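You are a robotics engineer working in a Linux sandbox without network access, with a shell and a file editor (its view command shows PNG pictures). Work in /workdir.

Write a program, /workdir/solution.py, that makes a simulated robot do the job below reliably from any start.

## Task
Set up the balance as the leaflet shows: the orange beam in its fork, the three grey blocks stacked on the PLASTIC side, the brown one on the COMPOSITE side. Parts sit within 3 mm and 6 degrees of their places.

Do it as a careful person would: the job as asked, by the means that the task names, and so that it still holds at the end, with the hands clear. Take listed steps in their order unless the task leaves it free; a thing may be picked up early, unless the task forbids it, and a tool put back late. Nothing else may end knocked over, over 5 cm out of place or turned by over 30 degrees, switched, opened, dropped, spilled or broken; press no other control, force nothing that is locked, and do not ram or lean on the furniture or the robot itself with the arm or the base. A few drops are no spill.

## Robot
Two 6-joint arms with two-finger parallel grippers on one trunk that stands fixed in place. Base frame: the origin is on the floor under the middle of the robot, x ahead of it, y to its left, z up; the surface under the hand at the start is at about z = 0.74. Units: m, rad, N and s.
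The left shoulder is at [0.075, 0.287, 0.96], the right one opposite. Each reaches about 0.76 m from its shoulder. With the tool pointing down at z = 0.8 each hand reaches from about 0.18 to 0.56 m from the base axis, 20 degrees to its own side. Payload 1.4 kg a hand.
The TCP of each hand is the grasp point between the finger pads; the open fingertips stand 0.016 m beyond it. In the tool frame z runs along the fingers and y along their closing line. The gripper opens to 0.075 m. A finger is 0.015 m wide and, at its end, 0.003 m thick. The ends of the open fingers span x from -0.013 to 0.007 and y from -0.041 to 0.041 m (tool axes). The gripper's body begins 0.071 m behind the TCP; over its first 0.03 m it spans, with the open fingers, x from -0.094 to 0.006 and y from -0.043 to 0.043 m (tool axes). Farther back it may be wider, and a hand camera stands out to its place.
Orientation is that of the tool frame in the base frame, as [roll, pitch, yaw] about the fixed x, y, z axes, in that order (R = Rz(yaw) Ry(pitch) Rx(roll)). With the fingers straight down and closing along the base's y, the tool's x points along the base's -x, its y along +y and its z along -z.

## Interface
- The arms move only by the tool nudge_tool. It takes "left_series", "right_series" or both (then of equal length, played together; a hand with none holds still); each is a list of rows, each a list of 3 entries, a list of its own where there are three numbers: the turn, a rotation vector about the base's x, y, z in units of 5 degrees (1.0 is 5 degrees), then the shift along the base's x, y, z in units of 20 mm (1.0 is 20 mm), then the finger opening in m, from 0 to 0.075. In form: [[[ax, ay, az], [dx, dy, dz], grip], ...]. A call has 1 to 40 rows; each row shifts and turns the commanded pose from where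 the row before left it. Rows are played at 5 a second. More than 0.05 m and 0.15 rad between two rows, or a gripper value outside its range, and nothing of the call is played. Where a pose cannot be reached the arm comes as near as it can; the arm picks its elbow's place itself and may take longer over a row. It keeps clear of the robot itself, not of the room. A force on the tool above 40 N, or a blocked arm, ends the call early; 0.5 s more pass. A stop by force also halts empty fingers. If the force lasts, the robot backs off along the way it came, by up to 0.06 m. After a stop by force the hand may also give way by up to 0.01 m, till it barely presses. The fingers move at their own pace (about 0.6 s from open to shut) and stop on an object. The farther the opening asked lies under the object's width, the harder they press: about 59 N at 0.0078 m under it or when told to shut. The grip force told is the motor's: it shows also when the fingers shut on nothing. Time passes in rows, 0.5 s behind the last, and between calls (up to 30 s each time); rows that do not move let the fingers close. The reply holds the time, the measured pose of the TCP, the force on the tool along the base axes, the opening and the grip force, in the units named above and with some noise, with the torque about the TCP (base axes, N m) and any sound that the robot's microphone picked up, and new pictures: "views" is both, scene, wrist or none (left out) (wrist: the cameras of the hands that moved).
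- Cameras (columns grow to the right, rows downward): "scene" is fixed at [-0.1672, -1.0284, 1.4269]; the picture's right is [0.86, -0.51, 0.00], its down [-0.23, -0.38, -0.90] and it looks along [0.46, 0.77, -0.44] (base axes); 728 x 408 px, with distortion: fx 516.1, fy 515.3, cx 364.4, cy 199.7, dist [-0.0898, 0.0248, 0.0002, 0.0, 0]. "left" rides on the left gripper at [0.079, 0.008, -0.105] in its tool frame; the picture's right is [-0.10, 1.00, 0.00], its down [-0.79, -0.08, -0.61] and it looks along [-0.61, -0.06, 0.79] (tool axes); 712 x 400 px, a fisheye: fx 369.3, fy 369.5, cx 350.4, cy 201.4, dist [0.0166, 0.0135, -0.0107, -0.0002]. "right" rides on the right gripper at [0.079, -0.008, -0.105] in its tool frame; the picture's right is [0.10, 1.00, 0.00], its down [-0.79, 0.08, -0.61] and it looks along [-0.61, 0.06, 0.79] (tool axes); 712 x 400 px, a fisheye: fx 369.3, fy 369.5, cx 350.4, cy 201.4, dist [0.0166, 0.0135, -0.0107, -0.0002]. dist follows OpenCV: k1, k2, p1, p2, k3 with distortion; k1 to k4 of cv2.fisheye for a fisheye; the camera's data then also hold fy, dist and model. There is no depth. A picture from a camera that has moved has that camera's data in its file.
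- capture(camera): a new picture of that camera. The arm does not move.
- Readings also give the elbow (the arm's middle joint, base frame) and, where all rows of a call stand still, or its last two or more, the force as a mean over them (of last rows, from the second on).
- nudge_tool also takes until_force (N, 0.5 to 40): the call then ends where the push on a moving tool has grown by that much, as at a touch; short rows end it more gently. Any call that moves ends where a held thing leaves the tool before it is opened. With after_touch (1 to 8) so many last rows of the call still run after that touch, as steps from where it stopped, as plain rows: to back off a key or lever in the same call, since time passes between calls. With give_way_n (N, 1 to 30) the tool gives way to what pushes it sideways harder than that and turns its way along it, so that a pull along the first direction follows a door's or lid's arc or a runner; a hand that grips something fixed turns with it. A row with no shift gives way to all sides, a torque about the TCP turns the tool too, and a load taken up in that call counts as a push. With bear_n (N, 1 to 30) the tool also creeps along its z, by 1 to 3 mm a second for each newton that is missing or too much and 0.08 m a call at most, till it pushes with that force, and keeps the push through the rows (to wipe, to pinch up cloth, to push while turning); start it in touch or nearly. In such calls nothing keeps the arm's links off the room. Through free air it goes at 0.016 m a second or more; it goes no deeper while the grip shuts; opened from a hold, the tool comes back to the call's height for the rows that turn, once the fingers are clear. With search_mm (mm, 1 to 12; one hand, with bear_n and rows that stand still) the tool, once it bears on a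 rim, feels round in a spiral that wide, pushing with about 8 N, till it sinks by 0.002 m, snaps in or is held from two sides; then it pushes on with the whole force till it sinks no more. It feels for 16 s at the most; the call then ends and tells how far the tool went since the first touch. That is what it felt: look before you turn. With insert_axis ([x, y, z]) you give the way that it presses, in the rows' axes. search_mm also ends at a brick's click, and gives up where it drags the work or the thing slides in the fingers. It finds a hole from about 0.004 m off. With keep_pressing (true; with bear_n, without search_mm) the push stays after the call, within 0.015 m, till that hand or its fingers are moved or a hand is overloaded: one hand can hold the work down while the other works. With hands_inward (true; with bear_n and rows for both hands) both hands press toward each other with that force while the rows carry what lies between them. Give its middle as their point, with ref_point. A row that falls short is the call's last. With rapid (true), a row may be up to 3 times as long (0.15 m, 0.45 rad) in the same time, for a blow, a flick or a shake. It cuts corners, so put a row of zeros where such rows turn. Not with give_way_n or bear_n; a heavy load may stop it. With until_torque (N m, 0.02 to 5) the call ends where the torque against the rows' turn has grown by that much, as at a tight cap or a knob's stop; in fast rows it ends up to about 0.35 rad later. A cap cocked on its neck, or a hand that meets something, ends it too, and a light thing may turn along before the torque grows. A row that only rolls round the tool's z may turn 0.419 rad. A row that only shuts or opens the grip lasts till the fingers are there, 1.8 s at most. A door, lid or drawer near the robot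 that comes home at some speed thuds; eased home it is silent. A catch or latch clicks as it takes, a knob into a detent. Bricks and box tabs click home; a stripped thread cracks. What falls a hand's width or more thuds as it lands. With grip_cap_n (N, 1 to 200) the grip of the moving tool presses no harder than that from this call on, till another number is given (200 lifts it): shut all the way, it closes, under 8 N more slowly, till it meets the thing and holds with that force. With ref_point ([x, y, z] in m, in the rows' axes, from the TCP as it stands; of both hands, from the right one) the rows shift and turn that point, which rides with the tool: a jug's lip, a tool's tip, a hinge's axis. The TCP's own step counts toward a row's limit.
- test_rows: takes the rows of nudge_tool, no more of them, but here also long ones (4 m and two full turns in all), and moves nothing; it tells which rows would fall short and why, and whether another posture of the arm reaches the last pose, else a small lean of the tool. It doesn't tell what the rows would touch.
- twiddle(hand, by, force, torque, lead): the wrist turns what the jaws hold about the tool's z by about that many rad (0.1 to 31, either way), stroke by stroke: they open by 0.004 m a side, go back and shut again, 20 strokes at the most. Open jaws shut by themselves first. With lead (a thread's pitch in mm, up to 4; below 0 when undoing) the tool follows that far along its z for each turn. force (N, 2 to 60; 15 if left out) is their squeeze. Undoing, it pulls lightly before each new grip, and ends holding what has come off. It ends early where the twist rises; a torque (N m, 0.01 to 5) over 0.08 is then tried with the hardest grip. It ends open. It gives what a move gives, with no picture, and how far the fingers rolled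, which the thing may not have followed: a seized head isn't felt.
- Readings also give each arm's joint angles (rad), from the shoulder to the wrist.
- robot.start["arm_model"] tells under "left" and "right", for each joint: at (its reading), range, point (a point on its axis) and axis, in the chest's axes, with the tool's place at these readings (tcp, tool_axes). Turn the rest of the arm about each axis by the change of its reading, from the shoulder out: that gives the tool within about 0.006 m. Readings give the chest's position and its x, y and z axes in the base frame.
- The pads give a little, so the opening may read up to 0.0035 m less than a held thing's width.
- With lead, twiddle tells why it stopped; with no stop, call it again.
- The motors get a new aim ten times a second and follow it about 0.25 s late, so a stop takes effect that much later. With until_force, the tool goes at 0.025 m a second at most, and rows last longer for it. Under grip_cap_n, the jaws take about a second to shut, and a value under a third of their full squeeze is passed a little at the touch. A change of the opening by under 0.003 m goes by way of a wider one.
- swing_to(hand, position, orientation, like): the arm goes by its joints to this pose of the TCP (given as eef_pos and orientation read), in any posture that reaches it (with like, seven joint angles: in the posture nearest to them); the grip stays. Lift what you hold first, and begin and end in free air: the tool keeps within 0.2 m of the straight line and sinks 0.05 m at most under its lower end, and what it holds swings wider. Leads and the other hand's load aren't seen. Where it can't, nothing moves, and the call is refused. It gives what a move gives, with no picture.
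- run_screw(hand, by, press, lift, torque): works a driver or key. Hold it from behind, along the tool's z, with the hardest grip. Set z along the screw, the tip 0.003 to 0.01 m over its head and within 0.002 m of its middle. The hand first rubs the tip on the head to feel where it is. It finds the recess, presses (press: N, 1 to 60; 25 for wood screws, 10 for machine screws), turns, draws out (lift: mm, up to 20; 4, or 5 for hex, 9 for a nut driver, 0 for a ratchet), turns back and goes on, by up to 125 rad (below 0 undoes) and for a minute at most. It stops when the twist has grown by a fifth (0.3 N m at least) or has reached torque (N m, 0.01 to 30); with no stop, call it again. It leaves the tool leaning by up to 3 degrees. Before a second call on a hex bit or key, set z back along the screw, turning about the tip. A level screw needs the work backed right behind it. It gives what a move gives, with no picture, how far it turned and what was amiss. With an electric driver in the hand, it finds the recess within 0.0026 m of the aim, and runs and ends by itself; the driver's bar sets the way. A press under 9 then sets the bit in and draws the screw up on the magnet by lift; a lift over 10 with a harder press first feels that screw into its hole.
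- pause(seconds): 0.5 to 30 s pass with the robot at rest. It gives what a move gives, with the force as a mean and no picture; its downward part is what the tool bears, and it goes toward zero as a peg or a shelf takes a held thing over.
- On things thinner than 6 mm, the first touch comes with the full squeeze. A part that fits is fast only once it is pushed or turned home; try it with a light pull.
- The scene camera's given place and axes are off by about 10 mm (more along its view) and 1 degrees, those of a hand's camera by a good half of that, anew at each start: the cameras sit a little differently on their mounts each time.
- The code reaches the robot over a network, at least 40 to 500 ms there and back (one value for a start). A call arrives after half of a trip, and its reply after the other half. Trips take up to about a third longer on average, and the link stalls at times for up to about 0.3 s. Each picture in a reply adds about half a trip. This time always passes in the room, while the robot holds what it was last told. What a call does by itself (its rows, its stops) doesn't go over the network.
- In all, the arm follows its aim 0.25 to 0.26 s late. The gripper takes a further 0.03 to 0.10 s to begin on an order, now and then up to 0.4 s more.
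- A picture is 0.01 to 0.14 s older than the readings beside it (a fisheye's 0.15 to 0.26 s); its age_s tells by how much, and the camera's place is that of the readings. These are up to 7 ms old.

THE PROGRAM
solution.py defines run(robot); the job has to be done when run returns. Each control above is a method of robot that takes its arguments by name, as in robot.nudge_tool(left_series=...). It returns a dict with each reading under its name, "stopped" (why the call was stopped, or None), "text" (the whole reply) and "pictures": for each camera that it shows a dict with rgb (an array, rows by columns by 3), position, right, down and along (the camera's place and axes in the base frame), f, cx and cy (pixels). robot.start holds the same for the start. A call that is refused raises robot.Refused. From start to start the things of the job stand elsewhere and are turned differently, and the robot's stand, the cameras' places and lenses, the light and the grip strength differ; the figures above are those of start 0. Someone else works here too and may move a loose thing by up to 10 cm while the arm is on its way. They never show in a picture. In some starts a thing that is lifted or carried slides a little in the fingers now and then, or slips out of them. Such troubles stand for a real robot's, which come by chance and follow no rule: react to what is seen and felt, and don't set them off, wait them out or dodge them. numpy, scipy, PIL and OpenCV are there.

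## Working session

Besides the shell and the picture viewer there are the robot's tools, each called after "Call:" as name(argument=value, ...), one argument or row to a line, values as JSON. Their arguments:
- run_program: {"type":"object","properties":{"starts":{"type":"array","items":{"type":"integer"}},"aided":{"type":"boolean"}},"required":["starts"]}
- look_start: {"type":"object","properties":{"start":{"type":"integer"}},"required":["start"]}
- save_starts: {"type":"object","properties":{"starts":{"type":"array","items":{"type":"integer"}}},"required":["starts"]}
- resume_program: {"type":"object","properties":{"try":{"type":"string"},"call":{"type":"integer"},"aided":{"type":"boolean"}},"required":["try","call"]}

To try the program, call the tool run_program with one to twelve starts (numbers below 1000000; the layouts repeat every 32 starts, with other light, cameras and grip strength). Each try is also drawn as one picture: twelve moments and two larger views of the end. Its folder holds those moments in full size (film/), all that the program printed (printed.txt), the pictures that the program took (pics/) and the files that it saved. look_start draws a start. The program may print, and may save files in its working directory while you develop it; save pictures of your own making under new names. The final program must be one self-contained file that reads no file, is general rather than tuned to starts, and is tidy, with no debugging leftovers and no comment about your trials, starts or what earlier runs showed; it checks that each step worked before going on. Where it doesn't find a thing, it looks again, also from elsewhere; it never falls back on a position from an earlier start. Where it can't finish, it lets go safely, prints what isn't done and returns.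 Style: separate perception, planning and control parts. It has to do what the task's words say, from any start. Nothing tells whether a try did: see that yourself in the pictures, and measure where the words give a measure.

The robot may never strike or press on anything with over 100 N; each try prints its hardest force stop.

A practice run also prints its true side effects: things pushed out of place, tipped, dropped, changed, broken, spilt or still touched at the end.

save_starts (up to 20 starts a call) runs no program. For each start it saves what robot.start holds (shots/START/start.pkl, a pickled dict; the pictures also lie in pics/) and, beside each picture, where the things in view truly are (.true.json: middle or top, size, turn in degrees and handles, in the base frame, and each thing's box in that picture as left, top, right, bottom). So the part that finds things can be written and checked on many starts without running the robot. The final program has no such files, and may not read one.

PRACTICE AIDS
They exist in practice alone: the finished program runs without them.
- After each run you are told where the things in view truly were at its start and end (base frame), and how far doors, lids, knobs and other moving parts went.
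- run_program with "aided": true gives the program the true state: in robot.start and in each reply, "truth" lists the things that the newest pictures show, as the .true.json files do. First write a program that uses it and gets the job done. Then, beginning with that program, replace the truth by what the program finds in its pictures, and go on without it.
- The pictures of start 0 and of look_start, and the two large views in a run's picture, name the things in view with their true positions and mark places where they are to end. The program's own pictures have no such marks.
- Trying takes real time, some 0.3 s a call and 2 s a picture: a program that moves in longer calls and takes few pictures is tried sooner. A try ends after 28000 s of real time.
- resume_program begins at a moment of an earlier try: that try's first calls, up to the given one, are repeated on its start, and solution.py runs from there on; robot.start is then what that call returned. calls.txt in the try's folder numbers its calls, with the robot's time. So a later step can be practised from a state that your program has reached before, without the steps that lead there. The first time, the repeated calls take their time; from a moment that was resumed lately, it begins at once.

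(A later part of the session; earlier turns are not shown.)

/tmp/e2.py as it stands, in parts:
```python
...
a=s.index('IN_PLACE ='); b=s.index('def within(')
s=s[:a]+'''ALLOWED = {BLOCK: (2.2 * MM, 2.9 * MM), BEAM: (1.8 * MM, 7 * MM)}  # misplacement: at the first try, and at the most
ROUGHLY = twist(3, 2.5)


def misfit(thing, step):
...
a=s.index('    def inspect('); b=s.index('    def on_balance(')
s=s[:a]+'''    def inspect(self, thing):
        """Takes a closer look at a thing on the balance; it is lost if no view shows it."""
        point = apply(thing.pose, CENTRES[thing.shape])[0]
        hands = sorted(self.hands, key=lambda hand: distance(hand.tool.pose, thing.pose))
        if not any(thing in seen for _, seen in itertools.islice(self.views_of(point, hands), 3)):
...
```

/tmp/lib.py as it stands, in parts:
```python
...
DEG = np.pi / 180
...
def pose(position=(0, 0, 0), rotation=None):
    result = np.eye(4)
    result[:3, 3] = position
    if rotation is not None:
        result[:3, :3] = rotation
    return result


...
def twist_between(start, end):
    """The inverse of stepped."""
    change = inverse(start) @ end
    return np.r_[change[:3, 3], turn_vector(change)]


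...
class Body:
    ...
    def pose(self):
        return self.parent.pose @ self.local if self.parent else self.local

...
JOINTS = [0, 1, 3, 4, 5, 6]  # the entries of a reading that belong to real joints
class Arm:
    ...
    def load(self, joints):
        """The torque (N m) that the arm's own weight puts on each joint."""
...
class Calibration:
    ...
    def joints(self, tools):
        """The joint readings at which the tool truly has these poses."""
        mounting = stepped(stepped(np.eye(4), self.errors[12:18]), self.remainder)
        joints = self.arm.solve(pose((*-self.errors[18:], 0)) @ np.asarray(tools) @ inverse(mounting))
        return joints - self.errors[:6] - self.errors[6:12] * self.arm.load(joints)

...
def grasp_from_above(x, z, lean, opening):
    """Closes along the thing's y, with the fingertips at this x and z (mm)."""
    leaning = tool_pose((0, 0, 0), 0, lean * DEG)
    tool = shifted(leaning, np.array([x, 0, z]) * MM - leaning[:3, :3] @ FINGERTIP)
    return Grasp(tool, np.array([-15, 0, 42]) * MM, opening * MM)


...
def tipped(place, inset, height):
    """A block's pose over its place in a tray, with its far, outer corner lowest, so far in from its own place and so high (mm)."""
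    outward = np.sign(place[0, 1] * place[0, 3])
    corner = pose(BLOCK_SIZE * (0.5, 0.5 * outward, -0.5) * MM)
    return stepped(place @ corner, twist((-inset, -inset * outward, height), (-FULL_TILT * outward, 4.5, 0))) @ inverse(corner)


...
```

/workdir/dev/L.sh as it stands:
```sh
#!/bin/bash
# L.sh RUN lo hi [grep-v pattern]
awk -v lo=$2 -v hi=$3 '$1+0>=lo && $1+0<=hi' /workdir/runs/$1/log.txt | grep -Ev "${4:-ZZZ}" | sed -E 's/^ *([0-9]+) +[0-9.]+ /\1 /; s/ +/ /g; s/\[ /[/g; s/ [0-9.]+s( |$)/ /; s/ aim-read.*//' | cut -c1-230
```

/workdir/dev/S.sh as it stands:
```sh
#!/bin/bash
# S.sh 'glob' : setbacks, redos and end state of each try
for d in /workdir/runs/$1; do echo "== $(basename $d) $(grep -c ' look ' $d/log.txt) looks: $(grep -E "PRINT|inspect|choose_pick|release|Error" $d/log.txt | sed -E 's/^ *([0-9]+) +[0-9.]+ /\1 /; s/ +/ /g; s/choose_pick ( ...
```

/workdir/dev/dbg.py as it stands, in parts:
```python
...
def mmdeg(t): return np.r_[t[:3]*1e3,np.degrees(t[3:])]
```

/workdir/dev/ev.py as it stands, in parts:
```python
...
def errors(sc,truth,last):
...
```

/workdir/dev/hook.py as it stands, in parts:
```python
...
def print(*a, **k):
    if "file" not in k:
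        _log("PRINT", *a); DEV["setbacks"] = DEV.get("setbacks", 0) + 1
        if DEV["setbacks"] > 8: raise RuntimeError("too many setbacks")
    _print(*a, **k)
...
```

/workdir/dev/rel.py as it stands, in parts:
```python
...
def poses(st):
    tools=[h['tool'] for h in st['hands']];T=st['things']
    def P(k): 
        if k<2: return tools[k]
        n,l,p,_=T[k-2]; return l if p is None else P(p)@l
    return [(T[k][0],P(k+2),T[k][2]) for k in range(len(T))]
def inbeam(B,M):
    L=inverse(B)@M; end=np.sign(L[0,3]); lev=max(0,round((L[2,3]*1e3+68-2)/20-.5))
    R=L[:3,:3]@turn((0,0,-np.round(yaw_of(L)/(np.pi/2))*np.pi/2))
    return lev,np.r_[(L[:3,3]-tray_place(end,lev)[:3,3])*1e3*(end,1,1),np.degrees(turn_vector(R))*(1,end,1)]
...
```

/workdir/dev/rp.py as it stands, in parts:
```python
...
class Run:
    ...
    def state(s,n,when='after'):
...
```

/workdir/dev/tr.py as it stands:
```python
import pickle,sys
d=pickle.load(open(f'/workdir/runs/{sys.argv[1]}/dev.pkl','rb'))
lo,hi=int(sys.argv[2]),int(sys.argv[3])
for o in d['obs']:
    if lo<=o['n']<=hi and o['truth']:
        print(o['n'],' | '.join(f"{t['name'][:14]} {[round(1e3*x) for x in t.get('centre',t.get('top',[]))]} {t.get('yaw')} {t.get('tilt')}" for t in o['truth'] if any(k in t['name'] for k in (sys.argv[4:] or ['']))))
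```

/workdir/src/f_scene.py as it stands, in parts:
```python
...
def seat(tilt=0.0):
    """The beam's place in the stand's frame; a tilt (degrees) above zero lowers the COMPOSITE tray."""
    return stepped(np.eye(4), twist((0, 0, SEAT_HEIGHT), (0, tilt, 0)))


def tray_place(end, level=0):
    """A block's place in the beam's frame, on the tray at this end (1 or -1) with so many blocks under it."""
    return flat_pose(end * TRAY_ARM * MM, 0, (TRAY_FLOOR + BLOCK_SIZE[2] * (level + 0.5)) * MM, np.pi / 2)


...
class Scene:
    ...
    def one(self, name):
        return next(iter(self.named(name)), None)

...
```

```bash
cd /workdir; dev/S.sh '018*'; grep -E "waiting_place|choose_pick|inhand" runs/018_start23/log.txt | sed -E 's/ look.*inhand/ inhand/; s/ +/ /g' | awk '$1>45 && $1<130' | head -24 | cut -c1-120
```

```text
== 018_start12 73 looks:  18l13be+ 46r0br+ 78l0gr+ 105l0gr+ 133r0gr_ 154l0gr+ 197?gr
== 018_start18 78 looks:  18l1be_ 42l8be+ 74r0br+ 102l0gr+ 129l0gr+ 157r0gr_ 178l0gr+ 207?gr
== 018_start20 739 looks:  18l3be+ 45r0br 57 ! right SLIP 68 ! left arm was stopped (stopped in row 9 (left hand): the arm was blocked; the commanded pose is now the measured one). 207 ! left arm was stopped (stopped in row 8 (left hand): the arm was blocked; the commanded pose is now the measured one). 656 ! left arm was stopped (stopped in row 8 (left hand): the arm was blocked; the commanded pose is now the measured one). 1322 ! left arm was stopped (stopped in row 8 (left hand): the arm was blocked; the commanded pose is now the measured one). 1492 ! left arm was stopped (stopped in row 8 (left hand): the arm was b
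== 018_start23 285 looks:  18l6be+ 44?be 46r4be+ 81r0br_ 99l0br 134 ! brown would not go to its place. 161 ! brown would not go to its place._ 173l5br 209 ! brown would not go to its place._ 223l5br 260 ! brown would not go to its place. 287 ! brown would not go to its place._ 300r0br_ 322r0br_ 343r0br_ 364r0br_ 385r0br_ 406r0br_ 427r0br_ 448r0br_ 469r0br_ 490r0br_ 510r0br_ 537r0br_ 564r0br_ 587r0br_ 608r0br_ 631r0br_ 653r0br_ 675r0br_ 698r0br_ 718r0br_ 741r0br_ 762r0br
== 018_start4 90 looks:  18l0be_ 40l9be+ 68r0br+ 99l0gr 112 ! left SLIP 118l0gr+ 152r0gr 168 ! right SLIP 171?gr 175r0gr+ 203r9gr+ 249?gr
== 018_start7 94 looks:  18l0be+ 41r1br_ 62l0br+ 87l1gr_ 108l0gr+ 139r0gr_ 158l0gr+ 186r0gr_ 206l0gr+ 241?gr
== 018_start8 92 looks:  18l0be 24 ! left camera does not show the beam. 28l0be+ 54r0br+ 86l0gr 120 ! grey would not go to its place.+ 140r0gr_ 163l0gr+ 188r0gr_ 210l0gr+ 247?gr
== 018_start9 85 looks:  18l0be+ 43r0br 73 ! brown would not go to its place.+ 92l0gr+ 119l0gr+ 141r0gr_ 163l0gr+ 193?gr 195l0gr+ 221?gr
 46 117.9 choose_pick right beam at [634.7 121.7 838.3] grasp 4 turned 0 0.2s
 58 147.3 inhand [ 1.4 0.4 0.4 0.2 -0.5 0.5]
 60 150.3 inhand [ 1.1 0.3 0.3 0.1 -0.2 0.6]
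 64 156.3 inhand [ 1.2 0.3 0.2 0.1 -0.1 0.6]
 67 159.7 inhand [ 1.2 0.3 0.1 0.1 -0. 0.5]
 70 162.7 inhand [1.2 0.3 0.1 0.1 0.1 0.5]
 72 165.3 inhand [1.3 0.4 0.1 0. 0. 0.5]
 76 169.7 inhand [ 1.3 0.4 0.3 0.1 -0.1 0.4]
 78 171.2 inhand [ 1.2 0.4 0.3 0.1 -0.1 0.4]
 81 175.9 waiting_place [ 497.4 -185.5 750. ] -60 1.2s
 81 175.9 choose_pick right brown at [ 553.3 -235. 750. ] grasp 0 turned 0 2.0s
 91 199.9 inhand [-0.6 0. 0.1 -0. 0.1 0.6]
 91 199.9 waiting_place [ 497.4 -185.5 750. ] -60 0.9s
 93 207.8 inhand [-0.5 0. 0.1 -0.1 0. 0.7]
 94 207.8 inhand [-0.5 0. 0.1 -0.1 0. 0.7]
 96 210.7 inhand [-0.6 -0. 0.2 -0.1 0. 0.7]
 99 215.0 choose_pick left brown at [ 499.4 -184.5 750. ] grasp 0 turned 0 0.7s
 110 242.1 inhand [-0.5 -0.1 2. -0.7 0. -0.6]
 112 250.5 inhand [-0.3 -0.1 1.7 -0.7 0. -0.7]
 114 255.2 inhand [-0.2 -0.1 1.7 -0.7 0. -0.5]
 118 262.2 inhand [-0.2 -0.1 1.5 -0.8 0.1 -0.5]
 122 269.1 inhand [-0.2 -0.1 1.6 -1. 0.1 -0.4]
 126 276.4 inhand [ 0. -0.1 1.6 -1.1 0.1 -0.2]
```

```bash
cd /workdir && dev/L.sh 018_start23 110 134 "route" | sed -E 's/ inhand.*//; s/(st|be|br|gr):[0-9.]+\/[0-9]+ //g' | cut -c1-150; python - <<'E'
import pickle,numpy as np
np.set_printoptions(precision=2,suppress=True,linewidth=200)
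d=pickle.load(open('/workdir/runs/018_start23/dev.pkl','rb'))
print(np.array(d['start']['arm_model']['left']['range']).T)
for n,k,r in d['calls']:
    if n in (111,119,125,131): print(n,r['left_joint angles'],r['left_eef_pos'],[l for l in r['text'].split('\n') if 'allow' in l])
E
```

```text
110 look l [1.3 0. 1.5 0.1 0. -0.1] gr:0.96/70
110 deliver left the brown block on the COMPOSITE tray
112 look l [-0.9 -0.1 -1.3 0.4 -0.3 0.2] | beam [0.2 -2.9 0.5 0. 0.1 0.6]
113 move [0. -0.4 0.8 0.1 -0. 0. ]
114 look l [0.1 0.3 -0.9 0.2 0.1 -0. ] | beam [0. -2.3 0.2 0. 0.3 0.8] load [-1.6 -0.3 27.2 -0.3 -0.3 -0.2]
114 align True [-1.6 -0.3 2.2 -0.3 -0.3 -0.2] 
114 put_in_tray left brown beam 
115 move [6.4 -2.2 16.7 -2. -3.2 0.1]
116 move [-12. 8.7 -10.7 1.2 1.8 0.1]
117 move [-5.1 3.3 12.8 -0.5 -1.1 0. ]
118 look l [8.1 5. -0.3 -0.3 0.3 0. ] | beam [0.2 -2. 0.3 0. 3.7 -0.1] load [-11. 7.2 32.5 0.1 3.7 0.8]
119 move [-14.9 7.3 -12.5 0.1 0.4 -0.1]
120 move [-19. 11.2 -5.4 0.5 0.5 -0.1]
121 move [-9.8 6.1 -12.6 -0.3 -0.6 0.3]
122 look l [-0.4 1.1 -3.2 0.2 -0.5 -0.1] | beam [0.4 -1.1 0.2 -0.9 3.9 0.2] load [-13.7 9.3 8.1 3.2 2.5 -0.1]
123 move [-24.6 16.1 -4.4 0.4 0.4 -0.2]
124 move [-20.5 12.8 -8.5 -0.2 -0. 0.1]
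125 move [-19.3 12.2 -7.8 -0.2 -0.3 0. ]
126 look l [-0.1 -0.5 0.9 -0.1 0.2 -0.1] | beam [-0.2 -1.3 0.1 -0.2 3.8 0. ] load [-20.7 13.1 10.1 3.6 5.1 0.4]
127 move [-16.6 12.7 -9.4 0.3 0. 0.2]
128 move [-20.5 12.9 5.8 -0.1 -0.2 0.1]
129 move [-14.5 7.8 -10.6 -0.4 -0.7 0.1]
130 look l [-2.2 -0.4 0.5 0.1 -0.1 0.1] | beam [0.1 -0.6 0.4 -1.5 3.9 1. ] load [-15.8 9.8 7.5 3.5 2.1 -0.6]
131 move [-24.3 16. -7.3 -0.1 0.1 -0.3]
132 move [-23.1 14.8 -9. -0.4 -0. 0.2]
133 move [-21.3 15.5 -9.7 -0.2 -0.5 0.3]
134 look l [0.4 -2. -0.2 -0. -0. 0.1] | beam [-0.2 -0.2 0.6 -2.1 3.9 1.1] load [-23.7 15.2 8.6 3.8 3.2 0.5]
134 align False [-21.7 13.2 -10.1 -0.2 -1.2 0.5] 
134 PRINT Setback: the brown would not go to its place.
134 recover
[[-2.58 -1.54  0.    0.03 -1.54  0.03 -2.06]
 [ 3.02  2.06  0.    3.05  1.54  3.11  2.06]]
111 [0.642, 0.785, 0.0, 1.351, 0.442, 1.929, 0.557] [0.5153, 0.0045, 0.8457] ["left joints allow a turn about the tool's z of: [2.618, -1.396]"]
119 [0.576, 1.347, 0.0, 0.396, 0.939, 1.95, 0.445] [0.5854, 0.0109, 0.8067] ["left joints allow a turn about the tool's z of: [0.0, -1.571]"]
125 [0.569, 1.344, 0.0, 0.389, 0.962, 1.946, 0.456] [0.5844, 0.016, 0.8091] ["left joints allow a turn about the tool's z of: [0.0, -1.571]"]
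131 [0.567, 1.306, 0.0, 0.456, 0.96, 1.944, 0.459] [0.5784, 0.0207, 0.811] ["left joints allow a turn about the tool's z of: [0.0, -1.571]"]
```

```bash
cd /workdir/dev && export OMP_NUM_THREADS=1 && cat > k1.py <<'E'
from rp import *
R=Run('018_start23');sc,h=R.state(114);H=R.job.hands
beam=sc.one('beam');st=sc.one('stand');print(st.pose[:3,3])
def bend(h,T):
    j=h.calibration.joints([T]);a=h.arm;return -(a.rest_angles+(j-a.rest)@a.angles_per_joint)[0,2],j[0]
for h in H:
  print(h.side,h.calibration.errors[:6]/DEG,h.arm.links,h.arm.wrist)
  for lean in (35,40,45):
    g=grasp_from_above(-28,-1.5,lean,70);pl=tray_place(1)
    P={'level':st.pose@seat()@pl,'final':st.pose@seat(4)@pl,'tip hi':st.pose@seat()@tipped(pl,2.3,11),'tip lo':st.pose@seat(4)@tipped(pl,0,1.5)}
    print(lean,{k:round(float(bend(h,v@g.tool)[0]),2) for k,v in P.items()},bend(h,P['final']@g.tool)[1])
for n,k,r in R.calls:
    if n in (115,116,119,125,131):
        j=np.array(r['left_joint angles'])[JOINTS][None];a=H[0].arm;print(n,j[0,2],-(a.rest_angles+(j-a.rest)@a.angles_per_joint)[0,2],r['text'][:300].replace('\n',' | ') if n==119 else '')
E
python k1.py
```

```text
[0.63 0.12 0.74]
left [ 1.48 -0.23 -0.93  3.59  0.76  1.21] [0.02 0.26 0.25 0.07] [-0.04  0.   -0.17]
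35 {'level': 0.63, 'final': 0.55, 'tip hi': 0.01, 'tip lo': 0.01} [0.56 1.18 0.79 0.59 1.92 0.43]
40 {'level': 0.83, 'final': 0.78, 'tip hi': 0.52, 'tip lo': 0.4} [0.58 1.09 1.02 0.38 1.97 0.41]
45 {'level': 0.99, 'final': 0.95, 'tip hi': 0.76, 'tip lo': 0.68} [0.59 1.03 1.19 0.19 2.01 0.39]
right [-1.57 -1.25  0.29  1.26 -1.2  -1.86] [0.02 0.26 0.25 0.07] [-0.04 -0.   -0.17]
35 {'level': 0.29, 'final': 0.44, 'tip hi': -0.01, 'tip lo': 0.25} [0.59 1.24 0.68 0.62 1.86 0.57]
40 {'level': 0.6, 'final': 0.69, 'tip hi': 0.46, 'tip lo': 0.59} [0.6  1.14 0.93 0.4  1.91 0.56]
45 {'level': 0.8, 'final': 0.86, 'tip hi': 0.7, 'tip lo': 0.79} [0.62 1.08 1.1  0.22 1.96 0.55]
115 0.368 0.1273799065051573 
116 0.428 0.18737990650515735 
119 0.396 0.15537990650515732 time_s: 265.0 | left_eef_pos: [0.5854, 0.0109, 0.8067] | left_orientation: [3.012, 0.574, 3.063] | left_wrist_force: [-8.8, 6.1, 1.5] | left_moment: [-0.12, -0.17, -0.04] | left_width: 0.0444 | left_finger_force: 59.9 | left_joint angles: [0.576, 1.347, 0.0, 0.396, 0.939, 1.95, 0.445] | left_elbow: [0.2953, 0.1492,
125 0.389 0.14837990650515742 
131 0.456 0.21537990650515737 
```

```bash
cd /workdir && dev/L.sh 018_start20 54 72 | cut -c1-140;  dev/L.sh 018_start20 205 208 | cut -c1-140; python - <<'E'
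import pickle,numpy as np
d=pickle.load(open('/workdir/runs/018_start20/dev.pkl','rb'))
for n,k,r in d['calls']:
    if r['stopped']: print(n,r['left_joint angles'],r['left_eef_pos'],r['left_orientation'],r['left_wrist_force'],r['right_eef_pos'])
E
export OMP_NUM_THREADS=1; python dev/tr.py 018_start20 55 66 block;  python dev/rp.py 018_start20 "[61,63]"
```

```text
54 shut 43.9 
55 move [0.6 -0. 2.4 0. -0.1 -0. ]
56 look r [0.6 0. 0.9 0.2 0.4 -0.1] br:1.00/110 gr:0.99/186 gr:1.00/121 inhand [0.1 -0.2 0.8 -0.5 -0.2 0.1]
56 deliver right the brown block on the COMPOSITE tray
56 route [549.9 -465.9 785.6] [549.9 -465.9 905.6] [617.6 -222.1 905.6] -> [617.6 -222.1 818.6] 
57 REPLY stopped in row 13 (right hand): the held thing left the tool; the commanded pose is now the measured one ['stopped in row 13 (right
57 PRINT Setback: the right arm was stopped (stopped in row 13 (right hand): the held thing left the tool; the commanded pose is now the mea
57 recover
59 move [5. -0.1 -0. 0.1 0.7 0.1]
60 look r [0.3 1.4 0.2 0. -0.1 -0.1] be:1.00/135 le:0.93/149 | beam [0.2 -0.6 0.1 0.3 0.6 -1.3]
60 review 1 placed be[0.2 -0.6 0.1 0.3 0.6 -1.3] 
60 search
60 route [552. -462.7 952.2] [552. -462.7 952.2] [527.1 -453.6 888.3] -> [527.1 -453.6 888.3] 
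60 route [552. -462.7 952.2] [552. -462.7 952.2] [527.1 -453.6 888.3] -> [527.1 -453.6 888.3] 
62 look r [0.5 -1.1 -0.4 -0.4 -0.3 0.2] st:0.95/63 be:0.99/164 gr:0.99/186 gr?:0.35/60 | beam [-0.5 -1.5 0.3 0.2 0.6 -0.4]
62 route [525.1 -455.1 888.6] [525.1 -455.1 888.6] [525.3 -486.3 888.3] -> [525.3 -486.3 888.3] 
62 route [525.1 -455.1 888.6] [525.1 -455.1 888.6] [525.3 -486.3 888.3] -> [525.3 -486.3 888.3] 
64 look r [0.7 -2.4 -0.8 0.4 -0.2 -0.2] st:0.88/393 gr:1.00/142 be:0.98/398 gr:1.00/64 gr?LOST:0.40/182 | beam [0. -1.5 -0.2 -0. -0.1 -0.7]
64 route [524.9 -488.3 888.5] [524.9 -488.3 888.5] [545. -426.2 888.3] -> [545. -426.2 888.3] 
64 route [524.9 -488.3 888.5] [524.9 -488.3 888.5] [545. -426.2 888.3] -> [545. -426.2 888.3] 
66 look r [-0.4 1.6 0.5 -0.4 0.4 0.2] gr:0.99/186 
66 route [546.2 -426.3 886.8] [546.2 -426.3 886.8] [314.7 -427.8 998.2] -> [314.7 -427.8 998.2] 
67 survey 
68 REPLY stopped in row 9 (left hand): the arm was blocked; the commanded pose is now the measured one ['the left forearm leant on something
68 PRINT Setback: the left arm was stopped (stopped in row 9 (left hand): the arm was blocked; the commanded pose is now the measured one).
68 recover
68 search
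68 route [315. -427.8 999.2] [315. -427.8 999.2] [527.1 -453.6 888.3] -> [527.1 -453.6 888.3] 
68 route [355.4 462.2 1003.6] [355.4 462.2 1003.6] [312.9 355.6 1004.7] -> [312.9 355.6 1004.7] 
69 REPLY None ['stops so far: 1']
69 route [315. -427.8 999.2] [315. -427.8 999.2] [527.1 -453.6 888.3] -> [527.1 -453.6 888.3] 
70 REPLY None ['stops so far: 1']
71 look r [0.4 0.3 -0.2 0.1 -0.3 -0.1] st:1.00/53 be:0.99/159 gr:0.98/186 | beam [-0.4 -1.6 0.4 0.2 0.6 -0.4]
71 route [528.9 -453.4 886. ] [528.9 -453.4 886. ] [525.3 -486.3 888.3] -> [525.3 -486.3 888.3] 
71 route [528.9 -453.4 886. ] [528.9 -453.4 886. ] [525.3 -486.3 888.3] -> [525.3 -486.3 888.3] 
72 REPLY None ['stops so far: 1']
205 look r [0.6 0.2 -0.9 -0.3 0.1 0. ] st:0.92/170 be:0.98/192 gr:0.99/186 | beam [0. -2.1 0.3 0.3 0.2 -0.6]
205 route [508.5 -372.8 901.6] [508.5 -372.8 901.6] [314.3 -428. 998.9] -> [314.3 -428. 998.9] 
206 REPLY None ['stops so far: 1']
206 survey 
207 REPLY stopped in row 8 (left hand): the arm was blocked; the commanded pose is now the measured one ['the left forearm leant on somethin
207 PRINT Setback: the left arm was stopped (stopped in row 8 (left hand): the arm was blocked; the commanded pose is now the measured one).
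207 recover
207 search
207 route [316.2 -436.7 997.5] [316.2 -436.7 997.5] [527.1 -453.6 888.3] -> [527.1 -453.6 888.3] 
207 route [364.7 461.3 1004.5] [338.2 447.3 1004.5] [315.1 355.2 1000.4] -> [315.1 355.2 1000.4] 
208 REPLY None ['stops so far: 2']
208 route [316.2 -436.7 997.5] [316.2 -436.7 997.5] [527.1 -453.6 888.3] -> [527.1 -453.6 888.3] 
57 [-0.312, 0.066, 0.0, 1.681, 1.398, 1.573, -0.318] [0.2905, 0.3893, 0.9994] [-3.142, -0.003, 3.138] [-0.8, -0.1, -0.9] [0.5339, -0.4276, 0.9087]
68 [-0.562, 0.403, 0.0, 1.26, 1.477, 1.569, -0.555] [0.3323, 0.4985, 0.9992] [-3.14, 0.002, -3.135] [0.1, 0.0, 0.5] [0.2905, -0.3905, 1.0008]
207 [-0.552, 0.443, 0.0, 1.189, 1.522, 1.569, -0.548] [0.3386, 0.4981, 1.0037] [-3.133, -0.009, -3.138] [0.3, 0.3, 0.5] [0.2919, -0.3991, 0.9985]
656 [-0.555, 0.429, 0.0, 1.215, 1.503, 1.573, -0.553] [0.3365, 0.499, 1.0016] [-3.14, -0.005, -3.14] [-0.3, -0.1, -0.2] [0.2892, -0.3979, 0.9926]
1322 [-0.553, 0.438, 0.0, 1.199, 1.517, 1.569, -0.548] [0.3372, 0.4979, 1.0023] [-3.133, -0.01, -3.136] [-0.2, -0.3, -0.1] [0.2879, -0.3995, 0.987]
1492 [-0.553, 0.442, 0.0, 1.19, 1.522, 1.569, -0.548] [0.3379, 0.498, 1.0039] [-3.133, -0.009, -3.138] [0.6, -0.8, 0.8] [0.2852, -0.3973, 0.98]
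1638 [-0.552, 0.443, 0.0, 1.192, 1.518, 1.566, -0.553] [0.3387, 0.4979, 1.0029] [-3.131, -0.009, 3.141] [0.6, -0.6, 0.9] [0.2878, -0.4009, 0.9783]
56 plastic block [499, -352, 750] -81.0 0 | plastic block [510, -549, 750] -96.0 0 | plastic block [482, -107, 750] -131.0 0 | composite bloc [556, -438, 772] 75.0 0
60 plastic block [492, -324, 750] -75.0 0 | plastic block [510, -549, 750] -96.0 0 | plastic block [482, -107, 750] -131.0 0 | composite bloc [495, -375, 762] -165.0 164
62 plastic block [492, -324, 750] -75.0 0 | plastic block [510, -549, 750] -96.0 0 | plastic block [482, -107, 750] -131.0 0 | composite bloc [495, -375, 762] -165.0 164
64 plastic block [492, -324, 750] -75.0 0 | plastic block [510, -549, 750] -96.0 0 | plastic block [482, -107, 750] -131.0 0 | composite bloc [495, -375, 762] -165.0 164
66 plastic block [492, -324, 750] -75.0 0 | plastic block [510, -549, 750] -96.0 0 | plastic block [482, -107, 750] -131.0 0 | composite bloc [495, -375, 762] -165.0 164Traceback (most recent call last):
  File "/workdir/dev/rp.py", line 31, in <module>
    ns=eval(sys.argv[2]);sheet([R.show(n,'before' if 'b' in o else 'after',z=2.5 if len(ns)==1 else 1.3 if len(ns)<7 else 0.9,redo='r' in o,plain='p' in o) for n in ns],1 if len(ns)==1 else 2 if len(ns)<7 else 3)
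                                ~~~~~~^^^^^^^^^^^^^^^^^^^^^^^^^^^^^^^^^^^^^^^^^^^^^^^^^^^^^^^^^^^^^^^^^^^^^^^^^^^^^^^^^^^^^^^^^^^^^^^^^^^^^^^^^^^^^^^^^^^^^
  File "/workdir/dev/rp.py", line 24, in show
    sc,h=s.state(n,'before' if redo else when)
         ~~~~~~~^^^^^^^^^^^^^^^^^^^^^^^^^^^^^^
  File "/workdir/dev/rp.py", line 14, in state
    o=s.by[n];S=o[when];rb=FakeRobot(s.start);job=Job(rb);H=job.hands;sc=job.scene
      ~~~~^^^
KeyError: 61
```

View /tmp/a.png

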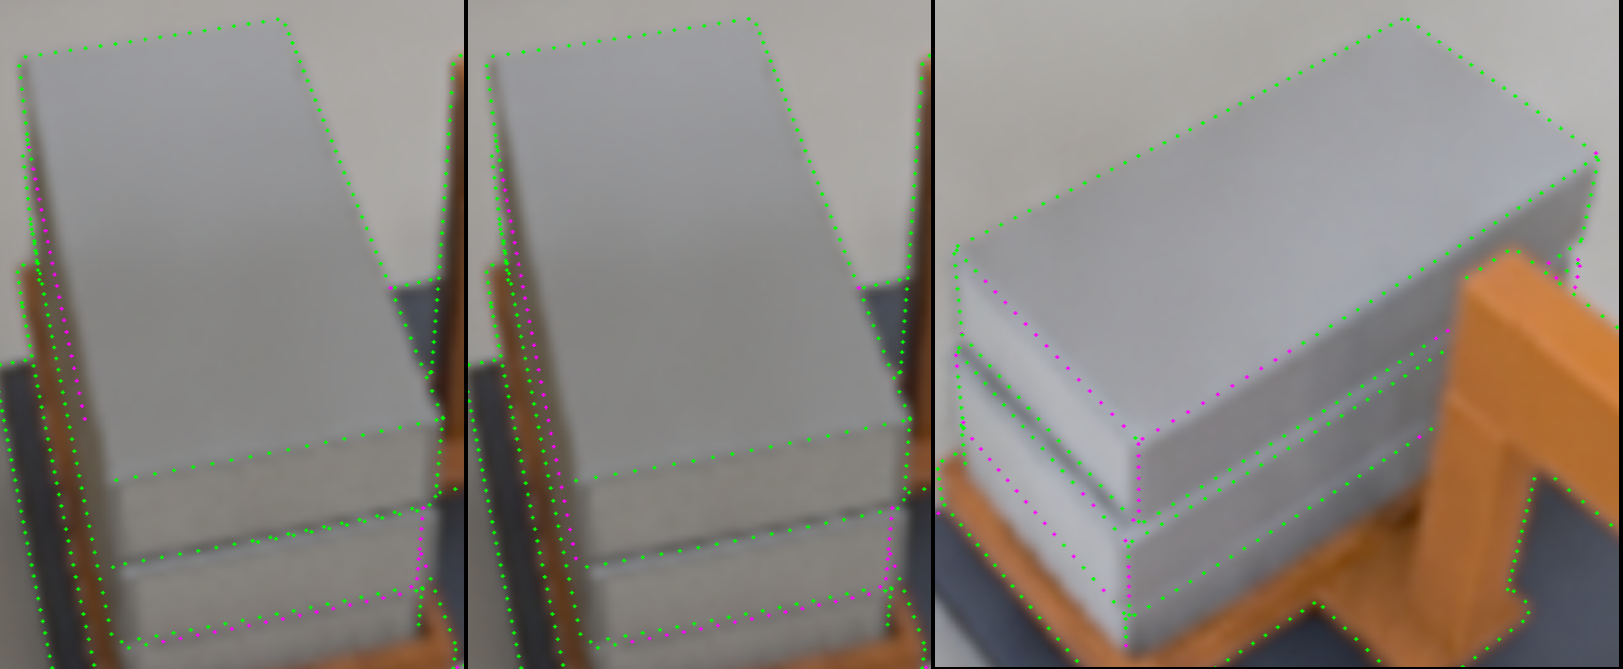

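```bash
cd /workdir && F='s/ inhand.*//; s/(st|be|br|gr|le):[0-9.]+\/[0-9]+ //g; s/look (.) \[[^]]*\]/\1/; s/\| beam/b/'; dev/L.sh 018_start8 100 120 "route" | sed -E "$F" | cut -c1-110;  dev/L.sh 018_start9 58 73 "route" | sed -E "$F" | cut -c1-110; dev/L.sh 018_start12 186 199 "route|review" | sed -E "$F" | cut -c1-110
```

```text
100 l b [-0.4 -0.3 0.2 0. 3.7 0. ]
101 move [-0.4 0.5 2.8 -0.1 0. 0.1]
102 move [-0.6 0.4 -0.2 0. 0.1 -0. ]
103 l b [-0.5 -0.5 0.2 -0.1 3.8 0.2] load [0.4 0.4 25.2 0.3 -0.3 -0.5]
103 align True [0.4 0.4 0.2 0.3 -0.3 -0.5] 
103 put_in_tray left grey beam 
104 move [2.5 0.4 0.1 -0. -0.2 0.2]
105 move [-2. 1.7 -2. 0.1 0.2 0. ]
106 move [2.8 -0.7 3. -0.3 -0.4 0.1]
107 l b [-0.5 -0.5 0.2 -0. 3.8 0.2] load [1.8 -1.8 19.1 -4.3 4.2 0.4]
108 move [0.9 -0.3 0.3 -0. -0.1 -0.1]
109 l b [-0.5 -0.5 0.2 -0. 3.8 0.2] load [-0.5 -1.7 15.7 -4.3 4.3 0. ]
109 align True [0.9 -0.2 -0.3 -0.3 -0.2 0. ] 
110 move [1.2 -1. 1.2 -0.3 -0.2 0. ]
111 move [-0.5 -1.8 1.1 -0.2 -0.2 -0.1]
112 l b [-0.5 -0.5 0.2 -0. 3.8 -0.2] load [0.4 -1.2 8.5 -4.2 4.3 0.2]
113 move [1. -2.8 1.8 -0.9 -0.2 0. ]
114 l b [-0.3 -0.4 0.6 1.9 1.7 -0.8] load [-1.5 -0. 6.5 1.7 1.7 0.7]
115 move [1.1 -1.5 0.5 -0.4 -0.2 0. ]
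116 l b [-0.1 -0.3 0.2 0.6 0.8 -1.4] load [-2.1 0.9 7.9 2.8 0.4 1.4]
117 move [1.1 -1.8 0.8 -0.2 -0.3 -0.2]
118 l b [-0.1 -0.4 0.2 0.4 0.6 -1.4] load [-2.1 1.2 8.1 3.1 0.2 1.3]
119 move [1. -0.8 0.1 -0.1 -0.3 0. ]
120 l b [-0.1 -0.4 0.1 0.4 0.5 -1.4] load [-2.2 2.2 8.3 3.3 0.1 1.3]
120 PRINT Setback: the grey would not go to its place.
120 recover
58 r b [0.1 -0.2 0. -0.1 0.1 -0.1] load [-0.4 -0.2 23.8 -0.2 1.5 -0.1]
58 align True [-0.4 -0.2 -1.2 -0.2 1.5 -0.1] 
58 put_in_tray right brown beam 
59 move [-0.5 -1.5 -1.1 -0.2 -0.2 -0.3]
60 move [-1.3 -0.5 -0.7 -0.1 0.2 0.2]
61 move [-0.1 -0.1 -0.1 0.1 -0.1 -0. ]
62 r b [0. -0.3 0. -0.1 0. -0.2] load [-1.6 1.2 16.3 3.7 4.4 -0.2]
62 align True [-0.3 -0.2 0.2 -0.3 -0.2 -0.2] 
63 move [-0.3 -0.5 0.7 0.1 0. 0.2]
64 move [-1.3 0.3 -0.7 -0. 0.1 0.1]
65 r b [0. -0.3 0. -0.1 0. -0.2] load [0. -0.8 6.1 3.6 4.7 -0.3]
66 move [2.6 -0.9 2. 0. -0. -0.5]
67 r b [0.2 -0.3 0.1 0.1 3.8 0.3] load [2.4 0.3 4.3 1. -4.1 1.4]
68 move [3.4 0.4 4.2 -0.1 -1.5 0.4]
69 r b [-0.1 0.5 0.7 -1.6 4. 0.9] load [2.9 0.4 4.2 0. -3.3 -0.6]
70 move [3.4 1. 4.7 0. -0.9 -0.2]
71 r b [-0.1 1.5 0.7 -1.9 4. 0.6] load [2.8 0.3 4.6 0. -2.8 -0.8]
72 move [3.2 0.9 3.6 0.2 -0.8 -0.2]
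73 r b [-0.1 1.6 0.8 -2.1 4. 0.7] load [2.9 0.2 4.3 0.1 -3.1 -0.9]
73 PRINT Setback: the brown would not go to its place.
73 recover
186 move [0.7 1.1 0.7 -0. 0. 0. ]
187 l b [-0.4 -0.2 0.1 -0. 0.2 -0.3] load [0.7 0.7 0.6 -0.2 0.1 0.3]
188 move [1.5 0.8 1.4 0.2 -0.3 0.2]
189 move [1.1 0.3 1.1 -0. -0. -0.1]
190 move [1. 0.3 1.1 -0. -0. -0. ]
191 l b [-0.4 -0.3 0.2 -0. -0. -0.3] load [1.3 0.5 0.6 0.3 -0.3 0.5]
192 move [0.1 0.2 -0.2 -0. 0.1 -0.1]
193 l b [-0.4 -0.3 0.1 0. -0.3 -0.3] load [-0. 0.3 0.6 0.5 -0.1 0.5]
193 align True [0.1 0.4 -0.2 0.2 -0.1 0.4] 
193 release left grey beam 
194 let_go 70.0 
195 move [6.1 -1.6 2.7 0. 0.7 0.1]
196 move [5.4 0.6 2.3 -0.1 0.2 -0.3]
197 l b [-0.4 -0.2 0.1 -0. 0.7 -0.3]
197 inspect grey
199 l b [-0.2 -0.1 0.1 0. 0.7 -0.2]
```

```bash
cd /workdir/dev && cat > fin.py <<'E'
from rel import *
# beam (y, yaw) after each step; worst errors at the end in beam frame / stand frame by own estimate
for r in sorted(glob.glob('/workdir/runs/'+sys.argv[1])):
    if not os.path.exists(r+'/dev.pkl'): continue
    O=pickle.load(open(r+'/dev.pkl','rb'))['obs'];tr={}
    for o in O:
        P=poses(o['after']);ib=[k for k,t in enumerate(P) if t[0]=='beam' and t[2]==2]
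        if not ib: continue
        n=sum(t[2]==ib[0]+2 for t in P)
        if not any(t[2] in (0,1) for t in P) and ib[0] in o['seen'] and (n not in tr or o is O[-1] or last_held): tr[n]=mmdeg(twist_between(P[0][1]@seat(),P[ib[0]][1]))[[1,5,4]]
        last_held=any(t[2] in (0,1) for t in P)
    if not ib: continue
    B=P[ib[0]][1];S=P[0][1]@seat();bl=sorted([t for t in P if t[2]==ib[0]+2],key=lambda t:(t[0],t[1][2,3]))
    f=lambda F:' '.join('%.1f'%np.linalg.norm(inbeam(F,t[1])[1][:3]) for t in bl)
    print(r.split('/')[-1],' '.join('%.1f/%.1f'%tuple(v[:2]) for v in tr.values()),'tilt %.1f'%list(tr.values())[-1][2],'| beam',f(B),'| stand',f(S))
E
python fin.py '018*'
```

```text
018_start12 -0.6/-0.2 -0.4/0.2 -0.4/-0.8 -0.5/-0.8 -0.1/-0.2 tilt 0.7 | beam 1.4 0.6 1.7 1.3 | stand 2.6 1.8 2.1 1.8
018_start18 -0.6/0.3 -1.2/0.4 -1.5/-0.5 -1.3/-0.4 -1.6/-0.4 tilt 0.5 | beam 1.1 1.1 1.8 0.8 | stand 3.3 2.3 2.6 2.0
018_start20 0.6/-2.0 tilt -0.2 | beam  | stand 
018_start23 2.1/-0.3 tilt 0.4 | beam  | stand 
018_start4 -0.3/0.2 -0.3/0.1 -0.4/-0.2 -0.4/-0.3 0.2/-0.0 tilt 0.1 | beam 0.7 1.0 0.9 0.8 | stand 0.9 1.0 0.7 1.0
018_start7 0.1/-0.1 0.4/-0.2 0.4/-0.3 -0.4/-0.0 0.3/-0.3 tilt -0.1 | beam 1.1 1.2 1.4 0.2 | stand 1.6 0.6 2.1 0.9
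018_start8 -0.3/0.1 -0.8/0.1 -0.8/-1.0 -0.8/-0.5 -0.3/-0.7 tilt -0.0 | beam 1.6 0.9 1.3 0.3 | stand 3.5 0.4 0.7 1.5
018_start9 -0.4/-0.2 -0.7/0.5 -0.7/0.2 -0.7/0.2 -0.9/0.3 tilt 0.1 | beam 0.5 0.6 2.3 1.0 | stand 1.0 2.0 3.7 2.6
```

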